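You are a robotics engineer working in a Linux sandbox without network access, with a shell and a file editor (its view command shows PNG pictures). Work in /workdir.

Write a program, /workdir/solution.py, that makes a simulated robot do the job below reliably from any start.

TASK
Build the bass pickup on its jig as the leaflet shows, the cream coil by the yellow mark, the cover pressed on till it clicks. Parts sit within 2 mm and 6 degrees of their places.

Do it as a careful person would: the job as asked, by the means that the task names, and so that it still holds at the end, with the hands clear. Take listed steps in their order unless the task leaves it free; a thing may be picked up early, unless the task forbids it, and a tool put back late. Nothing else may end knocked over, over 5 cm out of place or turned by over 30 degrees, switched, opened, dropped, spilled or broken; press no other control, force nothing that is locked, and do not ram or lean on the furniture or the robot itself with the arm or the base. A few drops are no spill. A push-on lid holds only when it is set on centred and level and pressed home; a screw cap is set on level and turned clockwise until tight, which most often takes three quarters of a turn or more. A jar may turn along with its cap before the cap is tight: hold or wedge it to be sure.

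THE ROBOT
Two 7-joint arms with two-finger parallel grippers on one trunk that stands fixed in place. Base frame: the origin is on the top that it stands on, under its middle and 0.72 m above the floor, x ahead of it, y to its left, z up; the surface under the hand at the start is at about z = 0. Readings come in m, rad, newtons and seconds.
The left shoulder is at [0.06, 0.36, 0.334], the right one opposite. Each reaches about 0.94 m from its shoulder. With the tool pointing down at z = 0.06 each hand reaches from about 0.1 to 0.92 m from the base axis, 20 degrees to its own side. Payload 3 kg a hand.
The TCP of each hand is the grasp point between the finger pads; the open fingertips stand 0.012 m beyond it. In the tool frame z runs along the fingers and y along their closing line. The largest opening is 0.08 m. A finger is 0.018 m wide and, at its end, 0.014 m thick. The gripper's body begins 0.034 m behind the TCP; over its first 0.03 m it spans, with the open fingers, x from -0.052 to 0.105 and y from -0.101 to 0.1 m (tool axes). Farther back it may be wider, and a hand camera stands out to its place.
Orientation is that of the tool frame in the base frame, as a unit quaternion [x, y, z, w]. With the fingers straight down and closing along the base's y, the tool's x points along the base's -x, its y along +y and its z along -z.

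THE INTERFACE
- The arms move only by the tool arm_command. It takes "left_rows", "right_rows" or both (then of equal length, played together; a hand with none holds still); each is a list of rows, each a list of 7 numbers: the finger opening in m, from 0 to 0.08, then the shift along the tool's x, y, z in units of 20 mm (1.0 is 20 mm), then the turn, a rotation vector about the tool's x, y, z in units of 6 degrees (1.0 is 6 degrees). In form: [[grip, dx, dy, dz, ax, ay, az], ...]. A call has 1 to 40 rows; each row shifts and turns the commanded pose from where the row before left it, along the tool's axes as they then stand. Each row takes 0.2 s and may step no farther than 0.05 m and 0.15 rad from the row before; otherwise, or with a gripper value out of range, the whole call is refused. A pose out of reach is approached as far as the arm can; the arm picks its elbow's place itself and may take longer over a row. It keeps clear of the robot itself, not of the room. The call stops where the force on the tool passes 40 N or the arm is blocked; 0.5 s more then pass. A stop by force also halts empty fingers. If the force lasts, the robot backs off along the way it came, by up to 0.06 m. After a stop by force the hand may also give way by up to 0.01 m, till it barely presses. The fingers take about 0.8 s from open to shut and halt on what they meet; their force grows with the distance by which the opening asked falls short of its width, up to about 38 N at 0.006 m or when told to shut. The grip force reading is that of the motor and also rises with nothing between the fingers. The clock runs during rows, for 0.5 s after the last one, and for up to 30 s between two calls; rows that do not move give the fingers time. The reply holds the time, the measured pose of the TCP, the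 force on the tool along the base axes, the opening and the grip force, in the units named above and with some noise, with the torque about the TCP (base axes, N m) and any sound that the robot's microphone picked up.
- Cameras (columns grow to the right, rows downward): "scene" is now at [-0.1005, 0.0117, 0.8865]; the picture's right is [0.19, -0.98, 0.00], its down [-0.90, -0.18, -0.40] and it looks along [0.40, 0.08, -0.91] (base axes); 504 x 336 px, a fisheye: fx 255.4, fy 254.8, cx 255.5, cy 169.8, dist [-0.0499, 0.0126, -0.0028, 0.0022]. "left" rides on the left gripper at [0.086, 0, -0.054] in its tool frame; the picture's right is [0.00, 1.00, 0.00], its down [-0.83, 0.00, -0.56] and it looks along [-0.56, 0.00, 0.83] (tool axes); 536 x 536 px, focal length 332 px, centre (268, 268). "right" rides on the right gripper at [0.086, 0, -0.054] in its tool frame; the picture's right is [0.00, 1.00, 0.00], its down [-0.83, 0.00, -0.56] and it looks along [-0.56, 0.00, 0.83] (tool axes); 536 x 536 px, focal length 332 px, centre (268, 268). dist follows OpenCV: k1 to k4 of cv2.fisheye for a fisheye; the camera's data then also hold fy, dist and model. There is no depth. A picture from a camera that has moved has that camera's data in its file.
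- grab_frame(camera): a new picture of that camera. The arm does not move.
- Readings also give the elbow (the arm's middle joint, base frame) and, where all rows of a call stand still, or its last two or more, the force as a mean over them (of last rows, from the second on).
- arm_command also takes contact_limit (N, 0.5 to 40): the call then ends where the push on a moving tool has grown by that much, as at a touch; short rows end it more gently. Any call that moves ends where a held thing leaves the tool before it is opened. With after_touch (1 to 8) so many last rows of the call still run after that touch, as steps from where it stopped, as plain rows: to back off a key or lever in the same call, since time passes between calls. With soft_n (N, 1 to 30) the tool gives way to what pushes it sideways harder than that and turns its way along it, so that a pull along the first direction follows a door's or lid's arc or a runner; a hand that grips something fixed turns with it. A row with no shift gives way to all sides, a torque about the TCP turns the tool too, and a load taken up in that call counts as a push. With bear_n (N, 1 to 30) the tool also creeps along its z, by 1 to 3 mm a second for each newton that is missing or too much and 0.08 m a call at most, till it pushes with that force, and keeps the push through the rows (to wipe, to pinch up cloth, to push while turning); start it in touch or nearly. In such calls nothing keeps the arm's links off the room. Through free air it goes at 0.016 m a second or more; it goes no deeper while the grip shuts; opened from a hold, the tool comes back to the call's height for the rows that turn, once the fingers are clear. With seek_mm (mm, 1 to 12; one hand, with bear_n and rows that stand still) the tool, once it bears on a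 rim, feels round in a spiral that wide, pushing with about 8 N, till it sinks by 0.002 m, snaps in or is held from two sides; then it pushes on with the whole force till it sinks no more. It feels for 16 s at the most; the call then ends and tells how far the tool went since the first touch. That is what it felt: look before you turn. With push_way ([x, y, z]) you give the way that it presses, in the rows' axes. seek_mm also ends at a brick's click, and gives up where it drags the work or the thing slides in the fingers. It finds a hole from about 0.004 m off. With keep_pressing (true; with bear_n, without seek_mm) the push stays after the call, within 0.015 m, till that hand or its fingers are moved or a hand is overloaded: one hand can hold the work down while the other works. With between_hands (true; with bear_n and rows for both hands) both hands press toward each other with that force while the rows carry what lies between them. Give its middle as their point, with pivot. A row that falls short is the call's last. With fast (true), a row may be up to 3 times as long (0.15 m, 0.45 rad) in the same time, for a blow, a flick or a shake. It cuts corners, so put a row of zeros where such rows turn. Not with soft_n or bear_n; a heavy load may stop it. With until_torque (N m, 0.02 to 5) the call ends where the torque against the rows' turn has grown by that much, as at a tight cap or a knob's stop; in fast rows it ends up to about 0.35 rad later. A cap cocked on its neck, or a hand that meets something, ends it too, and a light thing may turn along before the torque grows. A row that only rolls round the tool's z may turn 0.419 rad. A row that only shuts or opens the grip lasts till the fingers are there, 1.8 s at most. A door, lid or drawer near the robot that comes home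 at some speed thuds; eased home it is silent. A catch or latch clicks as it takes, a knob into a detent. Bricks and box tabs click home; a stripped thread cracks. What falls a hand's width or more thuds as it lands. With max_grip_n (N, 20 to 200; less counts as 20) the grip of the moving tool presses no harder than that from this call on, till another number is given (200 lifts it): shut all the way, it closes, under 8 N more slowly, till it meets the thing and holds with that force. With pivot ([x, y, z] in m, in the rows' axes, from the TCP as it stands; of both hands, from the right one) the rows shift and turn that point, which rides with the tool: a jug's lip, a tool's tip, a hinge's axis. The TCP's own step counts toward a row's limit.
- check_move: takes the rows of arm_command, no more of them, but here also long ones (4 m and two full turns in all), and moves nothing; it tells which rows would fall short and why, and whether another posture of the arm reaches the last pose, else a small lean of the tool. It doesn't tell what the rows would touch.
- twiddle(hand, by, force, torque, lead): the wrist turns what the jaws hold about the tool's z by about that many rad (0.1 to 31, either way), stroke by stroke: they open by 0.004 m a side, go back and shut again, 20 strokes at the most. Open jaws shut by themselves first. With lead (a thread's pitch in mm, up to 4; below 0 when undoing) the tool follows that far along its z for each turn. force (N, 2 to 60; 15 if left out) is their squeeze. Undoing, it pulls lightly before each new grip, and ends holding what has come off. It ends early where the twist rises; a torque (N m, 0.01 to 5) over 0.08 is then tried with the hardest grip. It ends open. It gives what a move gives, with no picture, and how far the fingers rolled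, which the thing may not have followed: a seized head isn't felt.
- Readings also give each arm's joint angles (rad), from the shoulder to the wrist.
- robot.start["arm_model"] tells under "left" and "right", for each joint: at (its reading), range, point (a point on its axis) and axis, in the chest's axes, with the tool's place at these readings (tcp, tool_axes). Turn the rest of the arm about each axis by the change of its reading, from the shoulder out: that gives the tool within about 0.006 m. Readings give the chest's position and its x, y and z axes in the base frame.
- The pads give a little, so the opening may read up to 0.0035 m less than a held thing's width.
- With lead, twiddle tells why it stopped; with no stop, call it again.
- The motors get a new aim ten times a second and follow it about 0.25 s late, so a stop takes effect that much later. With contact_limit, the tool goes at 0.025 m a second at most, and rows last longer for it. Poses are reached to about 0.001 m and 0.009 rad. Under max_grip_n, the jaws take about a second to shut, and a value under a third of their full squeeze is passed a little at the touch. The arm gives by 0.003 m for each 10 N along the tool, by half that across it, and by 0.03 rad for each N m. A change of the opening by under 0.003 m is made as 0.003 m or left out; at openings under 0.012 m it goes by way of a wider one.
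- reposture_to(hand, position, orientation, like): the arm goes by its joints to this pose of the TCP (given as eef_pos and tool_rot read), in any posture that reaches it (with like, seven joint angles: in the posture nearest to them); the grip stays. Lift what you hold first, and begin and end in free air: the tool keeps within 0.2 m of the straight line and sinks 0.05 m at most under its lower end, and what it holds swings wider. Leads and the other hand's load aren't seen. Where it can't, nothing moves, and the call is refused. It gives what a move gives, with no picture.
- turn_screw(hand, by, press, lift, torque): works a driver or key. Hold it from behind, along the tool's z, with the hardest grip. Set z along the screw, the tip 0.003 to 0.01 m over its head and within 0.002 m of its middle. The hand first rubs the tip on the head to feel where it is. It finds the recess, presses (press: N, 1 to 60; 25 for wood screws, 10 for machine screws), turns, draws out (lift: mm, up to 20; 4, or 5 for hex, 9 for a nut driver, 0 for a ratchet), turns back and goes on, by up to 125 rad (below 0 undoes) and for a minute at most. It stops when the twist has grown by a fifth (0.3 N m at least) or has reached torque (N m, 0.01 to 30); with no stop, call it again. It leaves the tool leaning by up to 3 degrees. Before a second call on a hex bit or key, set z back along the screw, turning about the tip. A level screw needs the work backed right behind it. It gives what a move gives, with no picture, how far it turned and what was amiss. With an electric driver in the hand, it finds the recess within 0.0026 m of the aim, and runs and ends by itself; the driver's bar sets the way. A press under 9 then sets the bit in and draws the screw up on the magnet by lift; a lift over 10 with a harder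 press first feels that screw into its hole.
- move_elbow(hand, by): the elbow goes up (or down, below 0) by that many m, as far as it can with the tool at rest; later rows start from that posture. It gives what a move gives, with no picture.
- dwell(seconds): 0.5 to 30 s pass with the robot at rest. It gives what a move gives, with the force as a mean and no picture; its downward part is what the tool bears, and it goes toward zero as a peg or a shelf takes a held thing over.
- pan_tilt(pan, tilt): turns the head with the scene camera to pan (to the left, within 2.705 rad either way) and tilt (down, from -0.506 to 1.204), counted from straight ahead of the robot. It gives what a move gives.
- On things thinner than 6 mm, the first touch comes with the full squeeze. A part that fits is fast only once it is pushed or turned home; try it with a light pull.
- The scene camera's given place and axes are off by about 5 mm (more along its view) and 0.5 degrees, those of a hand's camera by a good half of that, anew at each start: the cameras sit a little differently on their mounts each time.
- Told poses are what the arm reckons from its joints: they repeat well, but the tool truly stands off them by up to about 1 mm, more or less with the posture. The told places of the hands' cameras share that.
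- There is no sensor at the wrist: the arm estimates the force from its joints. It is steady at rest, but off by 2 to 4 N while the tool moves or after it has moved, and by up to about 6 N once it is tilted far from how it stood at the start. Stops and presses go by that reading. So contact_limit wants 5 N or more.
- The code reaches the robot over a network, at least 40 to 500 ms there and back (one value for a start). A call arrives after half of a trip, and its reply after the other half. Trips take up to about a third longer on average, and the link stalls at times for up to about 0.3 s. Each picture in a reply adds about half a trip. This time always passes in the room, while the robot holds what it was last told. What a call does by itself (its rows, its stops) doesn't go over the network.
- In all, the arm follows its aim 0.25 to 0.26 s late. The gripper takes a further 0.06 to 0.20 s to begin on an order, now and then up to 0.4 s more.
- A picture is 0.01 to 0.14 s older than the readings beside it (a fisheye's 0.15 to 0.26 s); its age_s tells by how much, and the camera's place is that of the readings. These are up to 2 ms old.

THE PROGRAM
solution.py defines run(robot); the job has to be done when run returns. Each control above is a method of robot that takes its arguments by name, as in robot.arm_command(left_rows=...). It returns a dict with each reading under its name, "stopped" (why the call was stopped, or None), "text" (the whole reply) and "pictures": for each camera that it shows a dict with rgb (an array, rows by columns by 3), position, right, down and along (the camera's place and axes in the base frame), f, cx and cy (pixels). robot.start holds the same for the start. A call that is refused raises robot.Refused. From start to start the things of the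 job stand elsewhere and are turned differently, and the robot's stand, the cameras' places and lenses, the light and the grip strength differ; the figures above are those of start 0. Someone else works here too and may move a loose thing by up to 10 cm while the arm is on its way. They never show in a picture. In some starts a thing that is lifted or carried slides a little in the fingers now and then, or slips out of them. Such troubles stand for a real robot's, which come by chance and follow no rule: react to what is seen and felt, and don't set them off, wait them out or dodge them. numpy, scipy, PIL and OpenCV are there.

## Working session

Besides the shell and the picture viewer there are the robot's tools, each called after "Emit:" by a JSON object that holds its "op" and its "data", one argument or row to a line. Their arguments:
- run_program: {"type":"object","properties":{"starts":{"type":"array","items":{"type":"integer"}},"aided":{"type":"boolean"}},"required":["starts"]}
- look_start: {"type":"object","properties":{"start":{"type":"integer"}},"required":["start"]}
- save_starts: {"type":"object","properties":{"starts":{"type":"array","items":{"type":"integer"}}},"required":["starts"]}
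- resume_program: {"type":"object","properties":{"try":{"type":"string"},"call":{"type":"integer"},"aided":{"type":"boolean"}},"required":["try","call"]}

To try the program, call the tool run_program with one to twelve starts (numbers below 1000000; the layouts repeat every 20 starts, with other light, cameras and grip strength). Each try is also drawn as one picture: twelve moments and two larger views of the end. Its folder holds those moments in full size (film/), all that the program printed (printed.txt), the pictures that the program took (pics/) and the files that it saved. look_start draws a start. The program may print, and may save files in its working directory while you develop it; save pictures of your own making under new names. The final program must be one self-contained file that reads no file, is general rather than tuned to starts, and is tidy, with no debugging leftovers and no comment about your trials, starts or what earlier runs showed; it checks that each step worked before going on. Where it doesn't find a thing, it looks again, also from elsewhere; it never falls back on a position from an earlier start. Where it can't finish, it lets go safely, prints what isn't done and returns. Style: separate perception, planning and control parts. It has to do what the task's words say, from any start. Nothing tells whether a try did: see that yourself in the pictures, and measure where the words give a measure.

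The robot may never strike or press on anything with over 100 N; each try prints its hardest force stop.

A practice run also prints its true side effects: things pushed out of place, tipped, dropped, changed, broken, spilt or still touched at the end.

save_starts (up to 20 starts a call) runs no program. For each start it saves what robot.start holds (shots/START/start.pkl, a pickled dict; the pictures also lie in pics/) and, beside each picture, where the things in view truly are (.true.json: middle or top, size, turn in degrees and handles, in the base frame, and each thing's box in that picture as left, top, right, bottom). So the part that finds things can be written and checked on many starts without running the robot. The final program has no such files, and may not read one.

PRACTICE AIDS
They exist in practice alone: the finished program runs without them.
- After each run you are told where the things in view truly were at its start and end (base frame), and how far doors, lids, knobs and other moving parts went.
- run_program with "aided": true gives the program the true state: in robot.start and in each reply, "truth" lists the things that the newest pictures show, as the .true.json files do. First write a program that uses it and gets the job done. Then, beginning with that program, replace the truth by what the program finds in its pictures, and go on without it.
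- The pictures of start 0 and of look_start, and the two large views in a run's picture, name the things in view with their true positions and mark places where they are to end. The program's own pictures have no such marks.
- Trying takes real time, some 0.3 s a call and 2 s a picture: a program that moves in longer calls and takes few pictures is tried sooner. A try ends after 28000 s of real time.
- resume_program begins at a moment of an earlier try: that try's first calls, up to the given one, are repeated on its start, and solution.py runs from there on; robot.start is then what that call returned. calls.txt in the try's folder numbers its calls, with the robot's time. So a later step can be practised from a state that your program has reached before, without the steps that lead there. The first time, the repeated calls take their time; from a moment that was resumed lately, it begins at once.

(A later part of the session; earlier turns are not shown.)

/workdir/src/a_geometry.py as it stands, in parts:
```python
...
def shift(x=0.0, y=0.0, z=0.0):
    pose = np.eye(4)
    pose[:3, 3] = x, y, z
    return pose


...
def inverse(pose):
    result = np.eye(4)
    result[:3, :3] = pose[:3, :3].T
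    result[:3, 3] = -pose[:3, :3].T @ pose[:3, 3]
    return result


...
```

Emit:
{"op": "run_program", "data": {
  "starts": [0,1,2,3,4,5,6,7,8,9],
  "aided": true
}}

```text
start 0: the program ran to its end; ended at 82 s after 53 calls; force stops 0; side effects: none; picture: runs/008_start0/film.png
truly, at the start (base frame, m): pickup base plate middle [0.268, 0.339, 0.02], turned -87.0 degrees; ferrite bar middle [0.273, 0.224, 0.019], turned -87.0 degrees; cream coil middle [0.364, 0.311, 0.015], turned -9.0 degrees; red coil middle [0.394, 0.197, 0.015], turned -106.0 degrees; gold pole piece middle [0.353, -0.108, 0.011], turned -53.0 degrees; pickup cover middle [0.306, -0.258, 0.019], turned 121.0 degrees; boom microphone middle [0.48, -0.12, 0.287], turned 90.0 degrees; pedal leaflet middle [0.604, 0.03, 0.133], turned -90.0 degrees; pickup jig middle [0.29, 0.07, 0.027], turned -90.0 degrees; coil board middle [0.31, 0.286, 0.008], turned -87.0 degrees; pole board middle [0.27, -0.165, 0.008], turned -90.0 degrees; pickup leaflet middle [0.604, 0.455, 0.133], turned -90.0 degrees
truly, at the end (base frame, m): pickup base plate middle [0.268, 0.339, 0.02], turned -87.0 degrees; ferrite bar middle [0.273, 0.224, 0.019], turned -87.0 degrees; cream coil middle [0.364, 0.311, 0.015], turned -9.0 degrees; silver pole piece middle [0.271, -0.047, 0.019], turned 35.0 degrees; silver pole piece middle [0.331, -0.069, 0.019], turned -80.0 degrees; silver pole piece middle [0.232, -0.255, 0.019], turned 34.0 degrees; silver pole piece middle [0.191, -0.201, 0.005], turned 88.0 degrees; gold pole piece middle [0.353, -0.108, 0.011], turned -53.0 degrees; gold pole piece middle [0.293, -0.139, 0.019], turned -90.0 degrees; gold pole piece middle [0.201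, -0.141, 0.011], turned 122.0 degrees; pickup cover middle [0.306, -0.258, 0.019], turned 121.0 degrees; coil board middle [0.31, 0.286, 0.008], turned -87.0 degrees; pickup jig middle [0.29, 0.07, 0.027], turned -90.0 degrees; pickup leaflet middle [0.604, 0.455, 0.133], turned -90.0 degrees; pedal leaflet middle [0.604, 0.03, 0.133], turned -90.0 degrees

start 1: the program ran to its end; ended at 96 s after 52 calls; force stops 0; side effects: none; picture: runs/008_start1/film.png
truly, at the start (base frame, m): pickup base plate middle [0.265, 0.275, 0.02], turned -90.0 degrees; ferrite bar middle [0.265, 0.16, 0.019], turned -90.0 degrees; cream coil middle [0.398, 0.288, 0.013], turned 123.0 degrees; silver pole piece middle [0.342, -0.29, 0.011], turned 2.0 degrees; red coil middle [0.328, 0.243, 0.015], turned 97.0 degrees; gold pole piece middle [0.308, -0.296, 0.019], turned -67.0 degrees; pickup cover middle [0.27, -0.347, 0.019], turned 0.0 degrees; boom microphone middle [0.48, -0.22, 0.287], turned 90.0 degrees; pedal leaflet middle [0.604, -0.07, 0.133], turned -90.0 degrees; pickup jig middle [0.29, -0.03, 0.027], turned -90.0 degrees; pole board middle [0.27, -0.265, 0.008], turned -90.0 degrees; coil board middle [0.305, 0.22, 0.008], turned -90.0 degrees
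truly, at the end (base frame, m): pickup base plate middle [0.265, 0.275, 0.02], turned -90.0 degrees; ferrite bar middle [0.265, 0.16, 0.019], turned -90.0 degrees; cream coil middle [0.398, 0.288, 0.013], turned 123.0 degrees; silver pole piece middle [0.348, -0.214, 0.005], turned -91.0 degrees; silver pole piece middle [0.342, -0.29, 0.011], turned 2.0 degrees; silver pole piece middle [0.248, -0.239, 0.019], turned -90.0 degrees; silver pole piece middle [0.21, -0.285, 0.019], turned 75.0 degrees; red coil middle [0.328, 0.243, 0.015], turned 97.0 degrees; gold pole piece middle [0.216, -0.164, 0.019], turned -136.0 degrees; gold pole piece middle [0.247, -0.171, 0.019], turned -10.0 degrees; gold pole piece middle [0.209, -0.248, 0.019], turned 95.0 degrees; gold pole piece middle [0.308, -0.296, 0.019], turned -67.0 degrees; pickup cover middle [0.27, -0.347, 0.019], turned 0.0 degrees; coil board middle [0.305, 0.22, 0.008], turned -90.0 degrees; pickup jig middle [0.29, -0.03, 0.027], turned -90.0 degrees; pickup leaflet middle [0.604, 0.355, 0.133], turned -90.0 degrees

start 2: the program ran to its end; ended at 78 s after 53 calls; force stops 0; side effects: none; picture: runs/008_start2/film.png
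truly, at the start (base frame, m): pickup base plate middle [0.276, 0.375, 0.02], turned -91.0 degrees; ferrite bar middle [0.273, 0.26, 0.019], turned -91.0 degrees; cream coil middle [0.371, 0.303, 0.015], turned -10.0 degrees; red coil middle [0.373, 0.201, 0.015], turned -29.0 degrees; pickup cover middle [0.287, -0.254, 0.019], turned -175.0 degrees; boom microphone middle [0.48, -0.12, 0.287], turned 90.0 degrees; pedal leaflet middle [0.604, 0.03, 0.133], turned -90.0 degrees; pickup jig middle [0.29, 0.07, 0.027], turned -90.0 degrees; coil board middle [0.314, 0.319, 0.008], turned -91.0 degrees; pole board middle [0.276, -0.159, 0.008], turned -90.0 degrees; pickup leaflet middle [0.604, 0.455, 0.133], turned -90.0 degrees
truly, at the end (base frame, m): pickup base plate middle [0.276, 0.375, 0.02], turned -91.0 degrees; ferrite bar middle [0.273, 0.26, 0.019], turned -91.0 degrees; cream coil middle [0.371, 0.303, 0.015], turned -10.0 degrees; silver pole piece middle [0.338, -0.087, 0.019], turned -154.0 degrees; silver pole piece middle [0.337, -0.176, 0.019], turned -148.0 degrees; silver pole piece middle [0.223, -0.139, 0.019], turned 148.0 degrees; silver pole piece middle [0.201, -0.27, 0.011], turned -88.0 degrees; gold pole piece middle [0.225, -0.193, 0.019], turned 26.0 degrees; gold pole piece middle [0.298, -0.167, 0.019], turned -90.0 degrees; pickup cover middle [0.287, -0.254, 0.019], turned -175.0 degrees; coil board middle [0.314, 0.319, 0.008], turned -91.0 degrees; pickup jig middle [0.29, 0.07, 0.027], turned -90.0 degrees; pickup leaflet middle [0.604, 0.455, 0.133], turned -90.0 degrees; pedal leaflet middle [0.604, 0.03, 0.133], turned -90.0 degrees

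start 3: the program ran to its end; ended at 71 s after 52 calls; force stops 0; side effects: none; picture: runs/008_start3/film.png
truly, at the start (base frame, m): pickup base plate middle [0.265, 0.275, 0.02], turned -90.0 degrees; ferrite bar middle [0.265, 0.16, 0.019], turned -90.0 degrees; cream coil middle [0.397, 0.218, 0.013], turned -22.0 degrees; silver pole piece middle [0.328, -0.282, 0.019], turned -92.0 degrees; red coil middle [0.377, 0.118, 0.015], turned -9.0 degrees; gold pole piece middle [0.299, -0.27, 0.019], turned -89.0 degrees; pickup cover middle [0.278, -0.345, 0.019], turned 1.0 degrees; boom microphone middle [0.48, -0.22, 0.287], turned 90.0 degrees; pedal leaflet middle [0.604, -0.07, 0.133], turned -90.0 degrees; pickup jig middle [0.29, -0.03, 0.027], turned -90.0 degrees; pole board middle [0.276, -0.263, 0.008], turned -89.0 degrees; coil board middle [0.305, 0.22, 0.008], turned -90.0 degrees; pickup leaflet middle [0.604, 0.355, 0.133], turned -90.0 degrees
truly, at the end (base frame, m): pickup base plate middle [0.265, 0.275, 0.02], turned -90.0 degrees; ferrite bar middle [0.265, 0.16, 0.019], turned -90.0 degrees; cream coil middle [0.397, 0.218, 0.013], turned -22.0 degrees; silver pole piece middle [0.328, -0.282, 0.019], turned -92.0 degrees; silver pole piece middle [0.224, -0.293, 0.019], turned -33.0 degrees; silver pole piece middle [0.254, -0.272, 0.019], turned -89.0 degrees; red coil middle [0.377, 0.118, 0.015], turned -9.0 degrees; gold pole piece middle [0.22, -0.176, 0.019], turned -160.0 degrees; gold pole piece middle [0.336, -0.222, 0.019], turned 26.0 degrees; gold pole piece middle [0.298, -0.236, 0.019], turned -89.0 degrees; gold pole piece middle [0.299, -0.27, 0.019], turned -89.0 degrees; pickup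 cover middle [0.278, -0.345, 0.019], turned 1.0 degrees; coil board middle [0.305, 0.22, 0.008], turned -90.0 degrees; pickup jig middle [0.29, -0.03, 0.027], turned -90.0 degrees; pickup leaflet middle [0.604, 0.355, 0.133], turned -90.0 degrees

start 4: the program ran to its end; ended at 72 s after 53 calls; force stops 0; side effects: none; picture: runs/008_start4/film.png
truly, at the start (base frame, m): pickup base plate middle [0.265, 0.375, 0.02], turned -90.0 degrees; ferrite bar middle [0.265, 0.26, 0.019], turned -90.0 degrees; cream coil middle [0.394, 0.326, 0.014], turned -17.0 degrees; red coil middle [0.371, 0.177, 0.007], turned 4.0 degrees; pickup cover middle [0.257, -0.248, 0.019], turned -23.0 degrees; boom microphone middle [0.48, -0.12, 0.287], turned 90.0 degrees; pedal leaflet middle [0.604, 0.03, 0.133], turned -90.0 degrees; pickup leaflet middle [0.596, 0.46, 0.133], turned -90.0 degrees; pickup jig middle [0.29, 0.07, 0.027], turned -90.0 degrees; coil board middle [0.305, 0.32, 0.008], turned -90.0 degrees
truly, at the end (base frame, m): pickup base plate middle [0.265, 0.375, 0.02], turned -90.0 degrees; ferrite bar middle [0.265, 0.26, 0.019], turned -90.0 degrees; cream coil middle [0.394, 0.326, 0.014], turned -17.0 degrees; silver pole piece middle [0.275, -0.037, 0.011], turned -4.0 degrees; silver pole piece middle [0.331, -0.072, 0.019], turned 115.0 degrees; silver pole piece middle [0.219, -0.185, 0.019], turned -128.0 degrees; silver pole piece middle [0.217, -0.125, 0.019], turned -65.0 degrees; red coil middle [0.371, 0.177, 0.007], turned 4.0 degrees; gold pole piece middle [0.342, -0.212, 0.011], turned -105.0 degrees; gold pole piece middle [0.327, -0.122, 0.019], turned -135.0 degrees; gold pole piece middle [0.21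, -0.154, 0.019], turned 139.0 degrees; gold pole piece middle [0.293, -0.173, 0.019], turned -90.0 degrees; pickup cover middle [0.257, -0.248, 0.019], turned -23.0 degrees; coil board middle [0.305, 0.32, 0.008], turned -90.0 degrees; pickup jig middle [0.29, 0.07, 0.027], turned -90.0 degrees; pickup leaflet middle [0.596, 0.46, 0.133], turned -90.0 degrees

start 5: the program ran to its end; ended at 68 s after 53 calls; force stops 0; side effects: none; picture: runs/008_start5/film.png
truly, at the start (base frame, m): pickup base plate middle [0.265, 0.375, 0.02], turned -90.0 degrees; ferrite bar middle [0.265, 0.26, 0.019], turned -90.0 degrees; cream coil middle [0.375, 0.32, 0.015], turned 154.0 degrees; red coil middle [0.379, 0.205, 0.015], turned 114.0 degrees; gold pole piece middle [0.354, -0.1, 0.011], turned 7.0 degrees; pickup cover middle [0.209, -0.274, 0.017], turned -157.0 degrees; boom microphone middle [0.48, -0.12, 0.287], turned 90.0 degrees; pedal leaflet middle [0.604, 0.03, 0.133], turned -90.0 degrees; pickup jig middle [0.29, 0.07, 0.027], turned -90.0 degrees; coil board middle [0.305, 0.32, 0.008], turned -90.0 degrees
truly, at the end (base frame, m): pickup base plate middle [0.265, 0.375, 0.02], turned -90.0 degrees; ferrite bar middle [0.265, 0.26, 0.019], turned -90.0 degrees; cream coil middle [0.375, 0.32, 0.015], turned 154.0 degrees; silver pole piece middle [0.353, -0.067, 0.011], turned 12.0 degrees; silver pole piece middle [0.342, -0.218, 0.011], turned 83.0 degrees; silver pole piece middle [0.202, -0.132, 0.011], turned 27.0 degrees; silver pole piece middle [0.234, -0.201, 0.019], turned -113.0 degrees; red coil middle [0.379, 0.205, 0.015], turned 114.0 degrees; gold pole piece middle [0.31, -0.028, 0.005], turned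 0.0 degrees; gold pole piece middle [0.354, -0.1, 0.011], turned 7.0 degrees; gold pole piece middle [0.293, -0.139, 0.019], turned -90.0 degrees; gold pole piece middle [0.227, -0.153, 0.019], turned -153.0 degrees; pickup cover middle [0.209, -0.274, 0.017], turned -157.0 degrees; coil board middle [0.305, 0.32, 0.008], turned -90.0 degrees; pickup jig middle [0.29, 0.07, 0.027], turned -90.0 degrees; pickup leaflet middle [0.604, 0.455, 0.133], turned -90.0 degrees

start 6: the program ran to its end; ended at 67 s after 53 calls; force stops 0; side effects: none; picture: runs/008_start6/film.png
truly, at the start (base frame, m): pickup base plate middle [0.265, 0.34, 0.02], turned -85.0 degrees; ferrite bar middle [0.274, 0.225, 0.019], turned -85.0 degrees; cream coil middle [0.404, 0.321, 0.01], turned -85.0 degrees; silver pole piece middle [0.356, -0.16, 0.011], turned 177.0 degrees; silver pole piece middle [0.364, -0.192, 0.011], turned -46.0 degrees; red coil middle [0.37, 0.236, 0.015], turned -172.0 degrees; gold pole piece middle [0.356, -0.095, 0.011], turned 120.0 degrees; pickup cover middle [0.291, -0.258, 0.019], turned -94.0 degrees; boom microphone middle [0.48, -0.12, 0.287], turned 90.0 degrees; pedal leaflet middle [0.604, 0.03, 0.133], turned -90.0 degrees; pickup jig middle [0.29, 0.07, 0.027], turned -90.0 degrees; pole board middle [0.27, -0.165, 0.008], turned -90.0 degrees; coil board middle [0.309, 0.288, 0.008], turned -85.0 degrees; pickup leaflet middle [0.596, 0.457, 0.133], turned -91.0 degrees
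truly, at the end (base frame, m): pickup base plate middle [0.265, 0.34, 0.02], turned -85.0 degrees; ferrite bar middle [0.274, 0.225, 0.019], turned -85.0 degrees; cream coil middle [0.404, 0.321, 0.01], turned -85.0 degrees; silver pole piece middle [0.356, -0.16, 0.011], turned 177.0 degrees; silver pole piece middle [0.364, -0.192, 0.011], turned -46.0 degrees; silver pole piece middle [0.247, -0.139, 0.019], turned -90.0 degrees; silver pole piece middle [0.247, -0.173, 0.019], turned -90.0 degrees; red coil middle [0.37, 0.236, 0.015], turned -172.0 degrees; gold pole piece middle [0.356, -0.095, 0.011], turned 120.0 degrees; gold pole piece middle [0.324, -0.162, 0.019], turned -83.0 degrees; gold pole piece middle [0.224, -0.228, 0.019], turned -174.0 degrees; gold pole piece middle [0.221, -0.144, 0.019], turned 143.0 degrees; pickup cover middle [0.291, -0.258, 0.019], turned -94.0 degrees; coil board middle [0.309, 0.288, 0.008], turned -85.0 degrees; pickup jig middle [0.29, 0.07, 0.027], turned -90.0 degrees; pickup leaflet middle [0.596, 0.457, 0.133], turned -91.0 degrees

start 7: the program ran to its end; ended at 77 s after 53 calls; force stops 0; side effects: none; picture: runs/008_start7/film.png
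truly, at the start (base frame, m): pickup base plate middle [0.265, 0.375, 0.02], turned -90.0 degrees; ferrite bar middle [0.265, 0.26, 0.019], turned -90.0 degrees; cream coil middle [0.35, 0.378, 0.015], turned -90.0 degrees; silver pole piece middle [0.357, -0.061, 0.005], turned -71.0 degrees; red coil middle [0.376, 0.18, 0.007], turned -171.0 degrees; pickup cover middle [0.244, -0.254, 0.019], turned -141.0 degrees; boom microphone middle [0.48, -0.12, 0.287], turned 90.0 degrees; pedal leaflet middle [0.604, 0.03, 0.133], turned -90.0 degrees; pickup jig middle [0.29, 0.07, 0.027], turned -90.0 degrees; coil board middle [0.305, 0.32, 0.008], turned -90.0 degrees; pickup leaflet middle [0.604, 0.455, 0.133], turned -90.0 degrees; pole board middle [0.27, -0.165, 0.008], turned -90.0 degrees
truly, at the end (base frame, m): pickup base plate middle [0.265, 0.375, 0.02], turned -90.0 degrees; ferrite bar middle [0.265, 0.26, 0.019], turned -90.0 degrees; cream coil middle [0.35, 0.378, 0.015], turned -90.0 degrees; silver pole piece middle [0.357, -0.061, 0.005], turned -71.0 degrees; silver pole piece middle [0.356, -0.215, 0.011], turned 173.0 degrees; silver pole piece middle [0.216, -0.133, 0.019], turned 28.0 degrees; silver pole piece middle [0.248, -0.173, 0.019], turned -90.0 degrees; gold pole piece middle [0.314, -0.112, 0.019], turned -146.0 degrees; gold pole piece middle [0.225, -0.07, 0.019], turned 174.0 degrees; gold pole piece middle [0.319, -0.142, 0.019], turned 44.0 degrees; gold pole piece middle [0.318, -0.178, 0.019], turned -63.0 degrees; pickup cover middle [0.244, -0.254, 0.019], turned -141.0 degrees; coil board middle [0.305, 0.32, 0.008], turned -90.0 degrees; pickup jig middle [0.29, 0.07, 0.027], turned -90.0 degrees; pickup leaflet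 middle [0.604, 0.455, 0.133], turned -90.0 degrees; pedal leaflet middle [0.604, 0.03, 0.133], turned -90.0 degrees

start 8: the program ran to its end; ended at 68 s after 53 calls; force stops 0; side effects: none; picture: runs/008_start8/film.png
truly, at the start (base frame, m): pickup base plate middle [0.267, 0.377, 0.02], turned -90.0 degrees; ferrite bar middle [0.266, 0.262, 0.019], turned -90.0 degrees; cream coil middle [0.395, 0.367, 0.014], turned 37.0 degrees; red coil middle [0.373, 0.196, 0.014], turned -123.0 degrees; gold pole piece middle [0.342, -0.101, 0.011], turned 12.0 degrees; pickup cover middle [0.27, -0.247, 0.019], turned 0.0 degrees; boom microphone middle [0.48, -0.12, 0.287], turned 90.0 degrees; pedal leaflet middle [0.604, 0.03, 0.133], turned -90.0 degrees; pickup jig middle [0.29, 0.07, 0.027], turned -90.0 degrees; coil board middle [0.306, 0.321, 0.008], turned -90.0 degrees; pole board middle [0.27, -0.165, 0.008], turned -90.0 degrees; pickup leaflet middle [0.604, 0.455, 0.133], turned -90.0 degrees
truly, at the end (base frame, m): pickup base plate middle [0.267, 0.377, 0.02], turned -90.0 degrees; ferrite bar middle [0.266, 0.262, 0.019], turned -90.0 degrees; cream coil middle [0.395, 0.367, 0.014], turned 37.0 degrees; silver pole piece middle [0.219, -0.107, 0.019], turned 150.0 degrees; silver pole piece middle [0.215, -0.06, 0.019], turned -125.0 degrees; silver pole piece middle [0.314, -0.16, 0.019], turned -58.0 degrees; silver pole piece middle [0.201, -0.225, 0.011], turned 135.0 degrees; gold pole piece middle [0.342, -0.101, 0.011], turned 12.0 degrees; gold pole piece middle [0.313, -0.097, 0.019], turned 30.0 degrees; gold pole piece middle [0.253, -0.201, 0.019], turned 125.0 degrees; gold pole piece middle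 [0.222, -0.175, 0.019], turned 120.0 degrees; pickup cover middle [0.27, -0.247, 0.019], turned 0.0 degrees; coil board middle [0.306, 0.321, 0.008], turned -90.0 degrees; pickup jig middle [0.29, 0.07, 0.027], turned -90.0 degrees; pickup leaflet middle [0.604, 0.455, 0.133], turned -90.0 degrees; pedal leaflet middle [0.604, 0.03, 0.133], turned -90.0 degrees

start 9: the program ran to its end; ended at 72 s after 53 calls; force stops 0; side effects: none; picture: runs/008_start9/film.png
truly, at the start (base frame, m): pickup base plate middle [0.265, 0.352, 0.02], turned -84.0 degrees; ferrite bar middle [0.278, 0.238, 0.019], turned -84.0 degrees; cream coil middle [0.384, 0.357, 0.015], turned -39.0 degrees; red coil middle [0.396, 0.235, 0.015], turned 110.0 degrees; pickup cover middle [0.212, -0.263, 0.018], turned 52.0 degrees; boom microphone middle [0.48, -0.12, 0.287], turned 90.0 degrees; pedal leaflet middle [0.604, 0.03, 0.133], turned -90.0 degrees; pickup jig middle [0.29, 0.07, 0.027], turned -90.0 degrees; coil board middle [0.311, 0.302, 0.008], turned -84.0 degrees; pole board middle [0.264, -0.157, 0.008], turned -90.0 degrees; pickup leaflet middle [0.604, 0.455, 0.133], turned -90.0 degrees
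truly, at the end (base frame, m): pickup base plate middle [0.265, 0.352, 0.02], turned -84.0 degrees; ferrite bar middle [0.278, 0.238, 0.019], turned -84.0 degrees; cream coil middle [0.384, 0.357, 0.015], turned -39.0 degrees; silver pole piece middle [0.341, -0.194, 0.011], turned 5.0 degrees; silver pole piece middle [0.338, -0.133, 0.005], turned 91.0 degrees; silver pole piece middle [0.29, -0.226, 0.019], turned -83.0 degrees; silver pole piece middle [0.305, -0.188, 0.019], turned 74.0 degrees; red coil middle [0.396, 0.235, 0.015], turned 110.0 degrees; gold pole piece middle [0.342, -0.081, 0.011], turned -169.0 degrees; gold pole piece middle [0.205, -0.161, 0.019], turned 143.0 degrees; gold pole piece middle [0.287, -0.165, 0.019], turned -90.0 degrees; pickup cover middle [0.212, -0.263, 0.018], turned 52.0 degrees; coil board middle [0.311, 0.302, 0.008], turned -84.0 degrees; pickup jig middle [0.29, 0.07, 0.027], turned -90.0 degrees; pickup leaflet middle [0.604, 0.455, 0.133], turned -90.0 degrees; pedal leaflet middle [0.604, 0.03, 0.133], turned -90.0 degrees
```

Emit:
{"op": "run_program", "data": {
  "starts": [10,11,12,13,14,15,16,17,18,19],
  "aided": true
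}}

```text
start 10: the program ran to its end; ended at 85 s after 51 calls; force stops 0; side effects: none; picture: runs/009_start10/film.png
truly, at the start (base frame, m): pickup base plate middle [0.26, 0.306, 0.02], turned -82.0 degrees; ferrite bar middle [0.277, 0.192, 0.019], turned -82.0 degrees; cream coil middle [0.398, 0.305, 0.013], turned -23.0 degrees; red coil middle [0.327, 0.161, 0.015], turned 86.0 degrees; pickup cover middle [0.27, -0.297, 0.019], turned 0.0 degrees; pedal leaflet middle [0.604, -0.02, 0.133], turned -90.0 degrees; boom microphone middle [0.48, -0.17, 0.287], turned 90.0 degrees; pickup jig middle [0.29, 0.02, 0.027], turned -90.0 degrees; coil board middle [0.308, 0.258, 0.008], turned -82.0 degrees; pole board middle [0.27, -0.215, 0.008], turned -90.0 degrees; pickup leaflet middle [0.598, 0.409, 0.133], turned -91.0 degrees
truly, at the end (base frame, m): pickup base plate middle [0.26, 0.306, 0.02], turned -82.0 degrees; ferrite bar middle [0.277, 0.192, 0.019], turned -82.0 degrees; cream coil middle [0.398, 0.305, 0.013], turned -23.0 degrees; silver pole piece middle [0.355, -0.122, 0.011], turned -8.0 degrees; silver pole piece middle [0.332, -0.239, 0.019], turned 78.0 degrees; silver pole piece middle [0.248, -0.189, 0.019], turned -90.0 degrees; silver pole piece middle [0.214, -0.231, 0.019], turned -94.0 degrees; red coil middle [0.327, 0.161, 0.015], turned 86.0 degrees; gold pole piece middle [0.218, -0.172, 0.019], turned 33.0 degrees; gold pole piece middle [0.317, -0.136, 0.019], turned -178.0 degrees; gold pole piece middle [0.26, -0.253, 0.019], turned -173.0 degrees; gold pole piece middle [0.293, -0.223, 0.019], turned -90.0 degrees; pickup cover middle [0.27, -0.297, 0.019], turned 0.0 degrees;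 coil board middle [0.308, 0.258, 0.008], turned -82.0 degrees; pickup jig middle [0.29, 0.02, 0.027], turned -90.0 degrees; pickup leaflet middle [0.598, 0.409, 0.133], turned -91.0 degrees

start 11: the program ran to its end; ended at 76 s after 53 calls; force stops 0; side effects: none; picture: runs/009_start11/film.png
truly, at the start (base frame, m): pickup base plate middle [0.226, 0.292, 0.02], turned -83.0 degrees; ferrite bar middle [0.239, 0.178, 0.019], turned -83.0 degrees; cream coil middle [0.31, 0.305, 0.015], turned -83.0 degrees; red coil middle [0.346, 0.16, 0.015], turned -69.0 degrees; pickup cover middle [0.253, -0.314, 0.019], turned 41.0 degrees; boom microphone middle [0.43, -0.17, 0.287], turned 90.0 degrees; pedal leaflet middle [0.554, -0.02, 0.133], turned -90.0 degrees; pickup jig middle [0.24, 0.02, 0.027], turned -90.0 degrees; coil board middle [0.272, 0.242, 0.008], turned -83.0 degrees; pole board middle [0.22, -0.215, 0.008], turned -90.0 degrees
truly, at the end (base frame, m): pickup base plate middle [0.226, 0.292, 0.02], turned -83.0 degrees; ferrite bar middle [0.239, 0.178, 0.019], turned -83.0 degrees; cream coil middle [0.31, 0.305, 0.015], turned -83.0 degrees; silver pole piece middle [0.312, -0.235, 0.011], turned 12.0 degrees; silver pole piece middle [0.198, -0.189, 0.019], turned -90.0 degrees; silver pole piece middle [0.178, -0.266, 0.019], turned 88.0 degrees; red coil middle [0.346, 0.16, 0.015], turned -69.0 degrees; gold pole piece middle [0.277, -0.104, 0.019], turned 156.0 degrees; gold pole piece middle [0.279, -0.183, 0.019], turned -13.0 degrees; gold pole piece middle [0.243, -0.189, 0.019], turned -90.0 degrees; gold pole piece middle [0.173, -0.183, 0.019], turned 166.0 degrees; pickup cover middle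 [0.253, -0.314, 0.019], turned 41.0 degrees; coil board middle [0.272, 0.242, 0.008], turned -83.0 degrees; pickup jig middle [0.24, 0.02, 0.027], turned -90.0 degrees; pickup leaflet middle [0.554, 0.405, 0.133], turned -90.0 degrees; pedal leaflet middle [0.554, -0.02, 0.133], turned -90.0 degrees

start 12: the program ran to its end; ended at 70 s after 52 calls; force stops 0; side effects: none; picture: runs/009_start12/film.png
truly, at the start (base frame, m): pickup base plate middle [0.268, 0.265, 0.02], turned -92.0 degrees; ferrite bar middle [0.264, 0.15, 0.019], turned -92.0 degrees; cream coil middle [0.38, 0.245, 0.015], turned 40.0 degrees; red coil middle [0.372, 0.141, 0.015], turned 99.0 degrees; pickup cover middle [0.266, -0.37, 0.019], turned -45.0 degrees; boom microphone middle [0.48, -0.22, 0.287], turned 90.0 degrees; pedal leaflet middle [0.604, -0.07, 0.133], turned -90.0 degrees; pickup jig middle [0.29, -0.03, 0.027], turned -90.0 degrees; coil board middle [0.306, 0.209, 0.008], turned -92.0 degrees; pole board middle [0.268, -0.265, 0.008], turned -91.0 degrees; pickup leaflet middle [0.604, 0.355, 0.133], turned -90.0 degrees
truly, at the end (base frame, m): pickup base plate middle [0.268, 0.265, 0.02], turned -92.0 degrees; ferrite bar middle [0.264, 0.15, 0.019], turned -92.0 degrees; cream coil middle [0.38, 0.245, 0.015], turned 40.0 degrees; silver pole piece middle [0.358, -0.148, 0.011], turned -65.0 degrees; silver pole piece middle [0.355, -0.265, 0.011], turned -75.0 degrees; silver pole piece middle [0.246, -0.238, 0.019], turned -91.0 degrees; silver pole piece middle [0.213, -0.257, 0.019], turned -145.0 degrees; red coil middle [0.372, 0.141, 0.015], turned 99.0 degrees; gold pole piece middle [0.324, -0.255, 0.019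], turned 138.0 degrees; gold pole piece middle [0.311, -0.186, 0.019], turned -27.0 degrees; gold pole piece middle [0.291, -0.239, 0.019], turned -91.0 degrees; gold pole piece middle [0.291, -0.273, 0.019], turned -91.0 degrees; pickup cover middle [0.266, -0.37, 0.019], turned -45.0 degrees; coil board middle [0.306, 0.209, 0.008], turned -92.0 degrees; pickup jig middle [0.29, -0.03, 0.027], turned -90.0 degrees; pickup leaflet middle [0.604, 0.355, 0.133], turned -90.0 degrees

start 13: the program ran to its end; ended at 89 s after 53 calls; force stops 0; side effects: none; picture: runs/009_start13/film.png
truly, at the start (base frame, m): pickup base plate middle [0.265, 0.275, 0.02], turned -90.0 degrees; ferrite bar middle [0.265, 0.16, 0.019], turned -90.0 degrees; cream coil middle [0.325, 0.289, 0.015], turned 103.0 degrees; red coil middle [0.364, 0.098, 0.014], turned -42.0 degrees; pickup cover middle [0.27, -0.347, 0.019], turned 0.0 degrees; pedal leaflet middle [0.604, -0.07, 0.133], turned -90.0 degrees; boom microphone middle [0.48, -0.22, 0.287], turned 90.0 degrees; pickup jig middle [0.29, -0.03, 0.027], turned -90.0 degrees; coil board middle [0.305, 0.22, 0.008], turned -90.0 degrees; pickup leaflet middle [0.604, 0.355, 0.133], turned -90.0 degrees; pole board middle [0.27, -0.265, 0.008], turned -90.0 degrees
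truly, at the end (base frame, m): pickup base plate middle [0.265, 0.275, 0.02], turned -90.0 degrees; ferrite bar middle [0.265, 0.16, 0.019], turned -90.0 degrees; cream coil middle [0.325, 0.289, 0.015], turned 103.0 degrees; silver pole piece middle [0.3, -0.136, 0.011], turned -55.0 degrees; silver pole piece middle [0.362, -0.244, 0.011], turned 177.0 degrees; silver pole piece middle [0.248, -0.302, 0.019], turned 113.0 degrees; silver pole piece middle [0.215, -0.278, 0.019], turned 149.0 degrees; red coil middle [0.364, 0.098, 0.014], turned -42.0 degrees; gold pole piece middle [0.326, -0.208, 0.019], turned -5.0 degrees; gold pole piece middle [0.362, -0.131, 0.011], turned 21.0 degrees; gold pole piece middle [0.3, -0.3, 0.019], turned -134.0 degrees; gold pole piece middle [0.293, -0.273, 0.019], turned -90.0 degrees; pickup cover middle [0.27, -0.347, 0.019], turned 0.0 degrees; coil board middle [0.305, 0.22, 0.008], turned -90.0 degrees; pickup jig middle [0.29, -0.03, 0.027], turned -90.0 degrees; pickup leaflet middle [0.604, 0.355, 0.133], turned -90.0 degrees

start 14: the program ran to its end; ended at 78 s after 53 calls; force stops 0; side effects: none; picture: runs/009_start14/film.png
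truly, at the start (base frame, m): pickup base plate middle [0.265, 0.375, 0.02], turned -90.0 degrees; ferrite bar middle [0.265, 0.26, 0.019], turned -90.0 degrees; cream coil middle [0.402, 0.309, 0.011], turned -85.0 degrees; red coil middle [0.331, 0.176, 0.007], turned -172.0 degrees; pickup cover middle [0.317, -0.262, 0.017], turned 70.0 degrees; boom microphone middle [0.48, -0.12, 0.287], turned 90.0 degrees; pedal leaflet middle [0.604, 0.03, 0.133], turned -90.0 degrees; pickup jig middle [0.29, 0.07, 0.027], turned -90.0 degrees; coil board middle [0.305, 0.32, 0.008], turned -90.0 degrees; pickup leaflet middle [0.604, 0.455, 0.133], turned -90.0 degrees
truly, at the end (base frame, m): pickup base plate middle [0.265, 0.375, 0.02], turned -90.0 degrees; ferrite bar middle [0.265, 0.26, 0.019], turned -90.0 degrees; cream coil middle [0.402, 0.309, 0.011], turned -85.0 degrees; silver pole piece middle [0.35, -0.112, 0.005], turned 90.0 degrees; silver pole piece middle [0.361, -0.171, 0.011], turned -127.0 degrees; silver pole piece middle [0.313, -0.154, 0.019], turned 28.0 degrees; silver pole piece middle [0.224, -0.205, 0.019], turned -111.0 degrees; red coil middle [0.331, 0.176, 0.007], turned -172.0 degrees; gold pole piece middle [0.28, -0.03, 0.005], turned 180.0 degrees; gold pole piece middle [0.212, -0.129, 0.019], turned 46.0 degrees; gold pole piece middle [0.193, -0.174, 0.005], turned 92.0 degrees; pickup cover middle [0.317, -0.262, 0.017], turned 70.0 degrees; coil board middle [0.305, 0.32, 0.008], turned -90.0 degrees; pickup jig middle [0.29, 0.07, 0.027], turned -90.0 degrees; pickup leaflet middle [0.604, 0.455, 0.133], turned -90.0 degrees; pedal leaflet middle [0.604, 0.03, 0.133], turned -90.0 degrees

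start 15: the program ran to its end; ended at 80 s after 52 calls; force stops 0; side effects: none; picture: runs/009_start15/film.png
truly, at the start (base frame, m): pickup base plate middle [0.274, 0.263, 0.02], turned -90.0 degrees; ferrite bar middle [0.273, 0.148, 0.019], turned -90.0 degrees; cream coil middle [0.367, 0.224, 0.015], turned -78.0 degrees; silver pole piece middle [0.326, -0.231, 0.019], turned 159.0 degrees; silver pole piece middle [0.316, -0.259, 0.019], turned 120.0 degrees; red coil middle [0.401, 0.122, 0.014], turned 161.0 degrees; gold pole piece middle [0.34, -0.182, 0.011], turned -151.0 degrees; gold pole piece middle [0.293, -0.239, 0.019], turned -90.0 degrees; gold pole piece middle [0.256, -0.296, 0.019], turned -67.0 degrees; pickup cover middle [0.298, -0.348, 0.019], turned 174.0 degrees; boom microphone middle [0.48, -0.22, 0.287], turned 90.0 degrees; pedal leaflet middle [0.604, -0.07, 0.133], turned -90.0 degrees; pickup jig middle [0.29, -0.03, 0.027], turned -90.0 degrees; pole board middle [0.27, -0.265, 0.008], turned -90.0 degrees; coil board middle [0.313, 0.207, 0.008], turned -90.0 degrees; pickup leaflet middle [0.604, 0.355, 0.133], turned -90.0 degrees
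truly, at the end (base frame, m): pickup base plate middle [0.274, 0.263, 0.02], turned -90.0 degrees; ferrite bar middle [0.273, 0.148, 0.019], turned -90.0 degrees; cream coil middle [0.367, 0.224, 0.015], turned -78.0 degrees; silver pole piece middle [0.217, -0.196, 0.019], turned 57.0 degrees; silver pole piece middle [0.326, -0.231, 0.019], turned 159.0 degrees; silver pole piece middle [0.316, -0.259, 0.019], turned 120.0 degrees; silver pole piece middle [0.21, -0.275, 0.019], turned 47.0 degrees; gold pole piece middle [0.34, -0.182, 0.011], turned -151.0 degrees; gold pole piece middle [0.293, -0.239, 0.019], turned -90.0 degrees; gold pole piece middle [0.256, -0.296, 0.019], turned -67.0 degrees; pickup cover middle [0.298, -0.348, 0.019], turned 174.0 degrees; coil board middle [0.313, 0.207, 0.008], turned -90.0 degrees; pickup jig middle [0.29, -0.03, 0.027], turned -90.0 degrees; pickup leaflet middle [0.604, 0.355, 0.133], turned -90.0 degrees

start 16: the program ran to its end; ended at 74 s after 53 calls; force stops 0; side effects: none; picture: runs/009_start16/film.png
truly, at the start (base frame, m): pickup base plate middle [0.232, 0.325, 0.02], turned -85.0 degrees; ferrite bar middle [0.241, 0.211, 0.019], turned -85.0 degrees; cream coil middle [0.317, 0.335, 0.015], turned -85.0 degrees; red coil middle [0.347, 0.142, 0.012], turned 43.0 degrees; gold pole piece middle [0.292, -0.172, 0.011], turned 76.0 degrees; gold pole piece middle [0.292, -0.215, 0.011], turned 125.0 degrees; pickup cover middle [0.22, -0.297, 0.019], turned 0.0 degrees; boom microphone middle [0.43, -0.17, 0.287], turned 90.0 degrees; pedal leaflet middle [0.554, -0.02, 0.133], turned -90.0 degrees; pole board middle [0.22, -0.215, 0.008], turned -90.0 degrees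; pickup jig middle [0.24, 0.02, 0.027], turned -90.0 degrees
truly, at the end (base frame, m): pickup base plate middle [0.232, 0.325, 0.02], turned -85.0 degrees; ferrite bar middle [0.241, 0.211, 0.019], turned -85.0 degrees; cream coil middle [0.317, 0.335, 0.015], turned -85.0 degrees; silver pole piece middle [0.265, -0.11, 0.019], turned -107.0 degrees; silver pole piece middle [0.238, -0.083, 0.011], turned -18.0 degrees; silver pole piece middle [0.135, -0.24, 0.005], turned 90.0 degrees; silver pole piece middle [0.173, -0.177, 0.019], turned 92.0 degrees; gold pole piece middle [0.292, -0.172, 0.011], turned 76.0 degrees; gold pole piece middle [0.292, -0.215, 0.011], turned 125.0 degrees; gold pole piece middle [0.186, -0.249, 0.019], turned 83.0 degrees; gold pole piece middle [0.243, -0.223, 0.019], turned -90.0 degrees; pickup cover middle [0.22, -0.297, 0.019], turned 0.0 degrees; coil board middle [0.276, 0.274, 0.008], turned -85.0 degrees; pickup jig middle [0.24, 0.02, 0.027], turned -90.0 degrees; pickup leaflet middle [0.554, 0.405, 0.133], turned -90.0 degrees; pedal leaflet middle [0.554, -0.02, 0.133], turned -90.0 degrees

start 17: the program ran to its end; ended at 77 s after 51 calls; force stops 0; side effects: none; picture: runs/009_start17/film.png
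truly, at the start (base frame, m): pickup base plate middle [0.252, 0.302, 0.02], turned -75.0 degrees; ferrite bar middle [0.281, 0.19, 0.019], turned -75.0 degrees; cream coil middle [0.352, 0.307, 0.015], turned 12.0 degrees; red coil middle [0.396, 0.242, 0.015], turned 67.0 degrees; pickup cover middle [0.225, -0.304, 0.019], turned 120.0 degrees; boom microphone middle [0.48, -0.17, 0.287], turned 90.0 degrees; pedal leaflet middle [0.604, -0.02, 0.133], turned -90.0 degrees; pickup jig middle [0.29, 0.02, 0.027], turned -90.0 degrees; pole board middle [0.27, -0.215, 0.008], turned -90.0 degrees; coil board middle [0.305, 0.259, 0.008], turned -75.0 degrees; pickup leaflet middle [0.604, 0.405, 0.133], turned -90.0 degrees
truly, at the end (base frame, m): pickup base plate middle [0.252, 0.302, 0.02], turned -75.0 degrees; ferrite bar middle [0.281, 0.19, 0.019], turned -75.0 degrees; cream coil middle [0.352, 0.307, 0.015], turned 12.0 degrees; silver pole piece middle [0.355, -0.145, 0.011], turned 136.0 degrees; silver pole piece middle [0.217, -0.181, 0.019], turned -172.0 degrees; silver pole piece middle [0.312, -0.214, 0.019], turned 135.0 degrees; gold pole piece middle [0.358, -0.173, 0.011], turned 80.0 degrees; gold pole piece middle [0.324, -0.1, 0.019], turned -155.0 degrees; gold pole piece middle [0.292, -0.189, 0.019], turned -90.0 degrees; gold pole piece middle [0.188, -0.229, 0.005], turned 91.0 degrees; pickup cover middle [0.225, -0.304, 0.019], turned 120.0 degrees; coil board middle [0.305, 0.259, 0.008], turned -75.0 degrees; pickup jig middle [0.29, 0.02, 0.027], turned -90.0 degrees; pickup leaflet middle [0.604, 0.405, 0.133], turned -90.0 degrees

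start 18: the program ran to its end; ended at 78 s after 53 calls; force stops 0; side effects: none; picture: runs/009_start18/film.png
truly, at the start (base frame, m): pickup base plate middle [0.26, 0.254, 0.02], turned -87.0 degrees; ferrite bar middle [0.266, 0.139, 0.019], turned -87.0 degrees; cream coil middle [0.395, 0.261, 0.013], turned 60.0 degrees; silver pole piece middle [0.287, -0.136, 0.011], turned -60.0 degrees; silver pole piece middle [0.331, -0.276, 0.019], turned -154.0 degrees; red coil middle [0.354, 0.168, 0.015], turned 11.0 degrees; gold pole piece middle [0.363, -0.216, 0.011], turned -12.0 degrees; gold pole piece middle [0.364, -0.285, 0.011], turned -18.0 degrees; gold pole piece middle [0.293, -0.239, 0.019], turned -90.0 degrees; gold pole piece middle [0.316, -0.227, 0.019], turned -26.0 degrees; pickup cover middle [0.27, -0.347, 0.019], turned 0.0 degrees; boom microphone middle [0.48, -0.22, 0.287], turned 90.0 degrees; pedal leaflet middle [0.604, -0.07, 0.133], turned -90.0 degrees; pickup jig middle [0.29, -0.03, 0.027], turned -90.0 degrees; pole board middle [0.27, -0.265, 0.008], turned -90.0 degrees; coil board middle [0.303, 0.201, 0.008], turned -87.0 degrees
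truly, at the end (base frame, m): pickup base plate middle [0.26, 0.254, 0.02], turned -87.0 degrees; ferrite bar middle [0.266, 0.139, 0.019], turned -87.0 degrees; cream coil middle [0.395, 0.261, 0.013], turned 60.0 degrees; silver pole piece middle [0.287, -0.136, 0.011], turned -60.0 degrees; silver pole piece middle [0.331, -0.276, 0.019], turned -154.0 degrees; silver pole piece middle [0.201, -0.374, 0.011], turned -7.0 degrees; silver pole piece middle [0.209, -0.293, 0.019], turned 111.0 degrees; gold pole piece middle [0.363, -0.216, 0.011], turned -12.0 degrees; gold pole piece middle [0.364, -0.285, 0.011], turned -18.0 degrees; gold pole piece middle [0.293, -0.239, 0.019], turned -90.0 degrees; gold pole piece middle [0.316, -0.227, 0.019], turned -26.0 degrees; pickup cover middle [0.27, -0.347, 0.019], turned 0.0 degrees; coil board middle [0.303, 0.201, 0.008], turned -87.0 degrees; pickup jig middle [0.29, -0.03, 0.027], turned -90.0 degrees; pickup leaflet middle [0.604, 0.355, 0.133], turned -90.0 degrees

start 19: the program ran to its end; ended at 87 s after 53 calls; force stops 0; side effects: none; picture: runs/009_start19/film.png
truly, at the start (base frame, m): pickup base plate middle [0.264, 0.361, 0.02], turned -93.0 degrees; ferrite bar middle [0.259, 0.246, 0.019], turned -93.0 degrees; cream coil middle [0.349, 0.36, 0.015], turned -93.0 degrees; red coil middle [0.392, 0.224, 0.012], turned -83.0 degrees; gold pole piece middle [0.363, -0.104, 0.011], turned 179.0 degrees; pickup cover middle [0.205, -0.237, 0.019], turned -28.0 degrees; boom microphone middle [0.48, -0.12, 0.287], turned 90.0 degrees; pedal leaflet middle [0.604, 0.03, 0.133], turned -90.0 degrees; pickup jig middle [0.29, 0.07, 0.027], turned -90.0 degrees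; coil board middle [0.302, 0.305, 0.008], turned -93.0 degrees; pickup leaflet middle [0.604, 0.455, 0.133], turned -90.0 degrees; pole board middle [0.27, -0.165, 0.008], turned -90.0 degrees
truly, at the end (base frame, m): pickup base plate middle [0.264, 0.361, 0.02], turned -93.0 degrees; ferrite bar middle [0.259, 0.246, 0.019], turned -93.0 degrees; cream coil middle [0.349, 0.36, 0.015], turned -93.0 degrees; silver pole piece middle [0.223, -0.096, 0.019], turned 168.0 degrees; silver pole piece middle [0.34, -0.144, 0.011], turned 157.0 degrees; silver pole piece middle [0.2, -0.154, 0.011], turned -160.0 degrees; silver pole piece middle [0.315, -0.215, 0.019], turned -21.0 degrees; gold pole piece middle [0.363, -0.104, 0.011], turned 179.0 degrees; gold pole piece middle [0.247, -0.139, 0.019], turned 112.0 degrees; gold pole piece middle [0.304, -0.245, 0.019], turned 145.0 degrees; pickup cover middle [0.205, -0.237, 0.019], turned -28.0 degrees; coil board middle [0.302, 0.305, 0.008], turned -93.0 degrees; pickup jig middle [0.29, 0.07, 0.027], turned -90.0 degrees; pickup leaflet middle [0.604, 0.455, 0.133], turned -90.0 degrees; pedal leaflet middle [0.604, 0.03, 0.133], turned -90.0 degrees
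```

```bash
cd /workdir; mkdir -p data; for i in $(seq 0 19); do d=runs/008_start$i; [ $i -ge 10 ] && d=runs/009_start$i; mkdir -p data/$i; cp $d/*.pkl $d/log.txt data/$i/; done; cat > dev/ds.py <<'E'
import pickle,glob,numpy as np
def load(s,n): return pickle.load(open(f'/workdir/data/{s}/{n}.pkl','rb'))
def truth(s):
    out={}
    for f in sorted(glob.glob(f'/workdir/data/{s}/*.pkl')):
        for t in pickle.load(open(f,'rb'))['truth']:
            if not any(k[0]==t['name'] and np.linalg.norm(np.array(k[1])-t['centre'])<0.003 for k in out): out[(t['name'],tuple(t['centre']))]=t
    return list(out.values())
E
cd dev; python3 -c "
from ds import *
for s in range(20):
    T=truth(s);J=np.array([t for t in T if 'jig' in t['name']][0]['centre'])
    P=[t for t in T if 'piece' in t['name']]
    C=np.array([t['centre'] for t in P])-J
    D=np.linalg.norm(C[:,None,:2]-C[None,:,:2],axis=2)+np.eye(len(C))
    print(s,len(T),len(P),np.round(C.min(0)[:2],3),np.round(C.max(0)[:2],3),'mind %.3f'%D.min(),'base %.3f'%np.linalg.norm((C+J)[:,:2]-[.06,-.36],axis=1).min(),[(t['name'][0],np.round(np.array(t['centre'])-J*[1,1,0],3).tolist(),t['yaw'],t['tilt']) for t in P if t['tilt']>0 or t['centre'][2]>0.02])
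"; grep -c short ../data/*/log.txt | tr '\n' ' '
```

```text
0 19 8 [-0.099 -0.325] [ 0.063 -0.117] mind 0.045 base 0.202 [('s', [-0.099, -0.271, 0.005], 88.0, 90)]
1 19 8 [-0.081 -0.266] [ 0.058 -0.134] mind 0.032 base 0.168 [('s', [0.058, -0.184, 0.005], -91.0, 90)]
2 19 8 [-0.089 -0.34 ] [ 0.048 -0.093] mind 0.035 base 0.167 [('g', [-0.056, -0.093, 0.005], -1.0, 90)]
3 19 8 [-0.07  -0.263] [ 0.046 -0.116] mind 0.031 base 0.177 []
4 19 8 [-0.08  -0.282] [ 0.052 -0.107] mind 0.030 base 0.236 []
5 19 8 [-0.088 -0.288] [ 0.064 -0.098] mind 0.033 base 0.236 [('g', [0.02, -0.098, 0.005], 0.0, 90)]
6 19 8 [-0.069 -0.298] [ 0.074 -0.165] mind 0.026 base 0.211 []
7 19 8 [-0.074 -0.285] [ 0.067 -0.131] mind 0.030 base 0.265 [('s', [0.067, -0.131, 0.005], -71.0, 90)]
8 19 8 [-0.089 -0.295] [ 0.052 -0.13 ] mind 0.029 base 0.195 []
9 19 8 [-0.085 -0.296] [ 0.052 -0.11 ] mind 0.029 base 0.246 [('s', [0.048, -0.203, 0.005], 91.0, 90)]
10 19 8 [-0.076 -0.273] [ 0.065 -0.142] mind 0.034 base 0.201 []
11 19 8 [-0.067 -0.286] [ 0.072 -0.103] mind 0.026 base 0.151 []
12 19 8 [-0.077 -0.243] [ 0.068 -0.118] mind 0.033 base 0.184 []
13 19 8 [-0.075 -0.272] [ 0.072 -0.101] mind 0.028 base 0.175 []
14 19 8 [-0.097 -0.275] [ 0.071 -0.1  ] mind 0.044 base 0.226 [('s', [0.06, -0.182, 0.005], 90.0, 90), ('g', [-0.01, -0.1, 0.005], 180.0, 90), ('g', [-0.097, -0.244, 0.005], 92.0, 90)]
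15 19 8 [-0.08  -0.266] [ 0.05  -0.102] mind 0.030 base 0.172 []
16 19 8 [-0.105 -0.269] [ 0.052 -0.103] mind 0.038 base 0.142 [('s', [-0.105, -0.26, 0.005], 90.0, 90)]
17 19 8 [-0.102 -0.249] [ 0.068 -0.099] mind 0.028 base 0.183 [('g', [-0.102, -0.249, 0.005], 91.0, 90), ('s', [-0.046, -0.099, 0.005], -179.0, 90)]
18 19 8 [-0.089 -0.344] [ 0.074 -0.106] mind 0.026 base 0.142 []
19 19 8 [-0.09  -0.315] [ 0.073 -0.116] mind 0.032 base 0.249 []
../data/0/log.txt:2 ../data/1/log.txt:2 ../data/10/log.txt:1 ../data/11/log.txt:3 ../data/12/log.txt:2 ../data/13/log.txt:2 ../data/14/log.txt:2 ../data/15/log.txt:2 ../data/16/log.txt:3 ../data/17/log.txt:1 ../data/18/log.txt:2 ../data/19/log.txt:2 ../data/2/log.txt:2 ../data/3/log.txt:2 ../data/4/log.txt:2 ../data/5/log.txt:2 ../data/6/log.txt:2 ../data/7/log.txt:2 ../data/8/log.txt:2 ../data/9/log.txt:2 
```

```bash
cd /workdir/dev; cat > t1.py <<'E'
exec(open('../src/a_geometry.py').read())
from ds import *
from PIL import Image
ims=[]
for s in range(20):
    o=[]
    for n in ['jl0','jl2','jr0']:
        d=load(s,n);p=list(d['pictures'].values())[0]
        C=shift(*p['position']);C[:3,:3]=np.c_[p['right'],p['down'],p['along']]
        M=inverse(d['tool'])@C
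        g=p['rgb'].astype(np.float32).mean(2); n_=np.median(np.abs(g-cv2.GaussianBlur(g,(0,0),2)))*1.48
        o.append(f"{np.round(M[:3,3]*1000,1)} {np.round(np.degrees(np.arctan2(-M[0,2],M[2,2])),1)} f{p['f']} {p['cx']} n{n_:.1f} m{g.mean():.0f}")
    if s<8: print(s,*o,sep=' | ')
    ims.append(cv2.resize(list(load(s,'p0')['pictures'].values())[0]['rgb'],(320,320),interpolation=cv2.INTER_AREA))
Image.fromarray(np.vstack([np.hstack(ims[i:i+5]) for i in range(0,20,5)])).save('/tmp/m.png')
E
python3 t1.py
```

```text
0 | [ 86.2   0.8 -53.9] 34.3 f331.9 268.0 n2.5 m78 | [ 86.4   0.4 -54.4] 34.2 f331.9 268.0 n2.5 m66 | [ 87.2  -1.1 -54.7] 34.1 f331.9 268.0 n0.9 m90
1 | [ 86.6   1.  -54.4] 34.4 f331.9 268.0 n1.3 m51 | [ 87.1  -0.5 -54.2] 34.2 f331.9 268.0 n1.3 m47 | [ 86.1  -0.5 -55.3] 34.2 f331.9 268.0 n1.8 m75
2 | [ 86.6   0.2 -54.2] 34.2 f331.9 268.0 n1.9 m88 | [ 86.3  -0.8 -54.4] 34.2 f331.9 268.0 n1.9 m72 | [ 85.5  -0.3 -54.7] 34.4 f331.9 268.0 n1.6 m101
3 | [ 85.7  -0.3 -54.2] 34.2 f331.9 268.0 n1.0 m99 | [ 85.9   0.5 -54.3] 34.2 f331.9 268.0 n1.0 m76 | [ 87.    0.4 -54.7] 34.3 f331.9 268.0 n2.0 m104
4 | [ 87.   -0.4 -54.2] 34.2 f331.9 268.0 n1.6 m89 | [ 85.6  -0.8 -54.3] 34.0 f331.9 268.0 n1.5 m65 | [ 85.9   0.9 -54.8] 34.4 f331.9 268.0 n1.3 m106
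5 | [ 86.1   0.8 -54.5] 34.2 f331.9 268.0 n2.0 m65 | [ 86.8   0.1 -54.2] 34.2 f331.9 268.0 n2.0 m64 | [ 85.7  -1.3 -54.8] 34.2 f331.9 268.0 n1.0 m83
6 | [ 86.8   0.9 -54.3] 34.1 f331.9 268.0 n2.2 m68 | [ 87.   -0.5 -54.2] 34.2 f331.9 268.0 n2.1 m58 | [ 85.6  -0.9 -55.6] 34.1 f331.9 268.0 n1.0 m77
7 | [ 85.8   0.7 -54.6] 34.1 f331.9 268.0 n1.2 m82 | [ 86.7   0.2 -54.3] 34.2 f331.9 268.0 n1.1 m70 | [ 86.9  -0.7 -54.5] 34.4 f331.9 268.0 n1.8 m88
```

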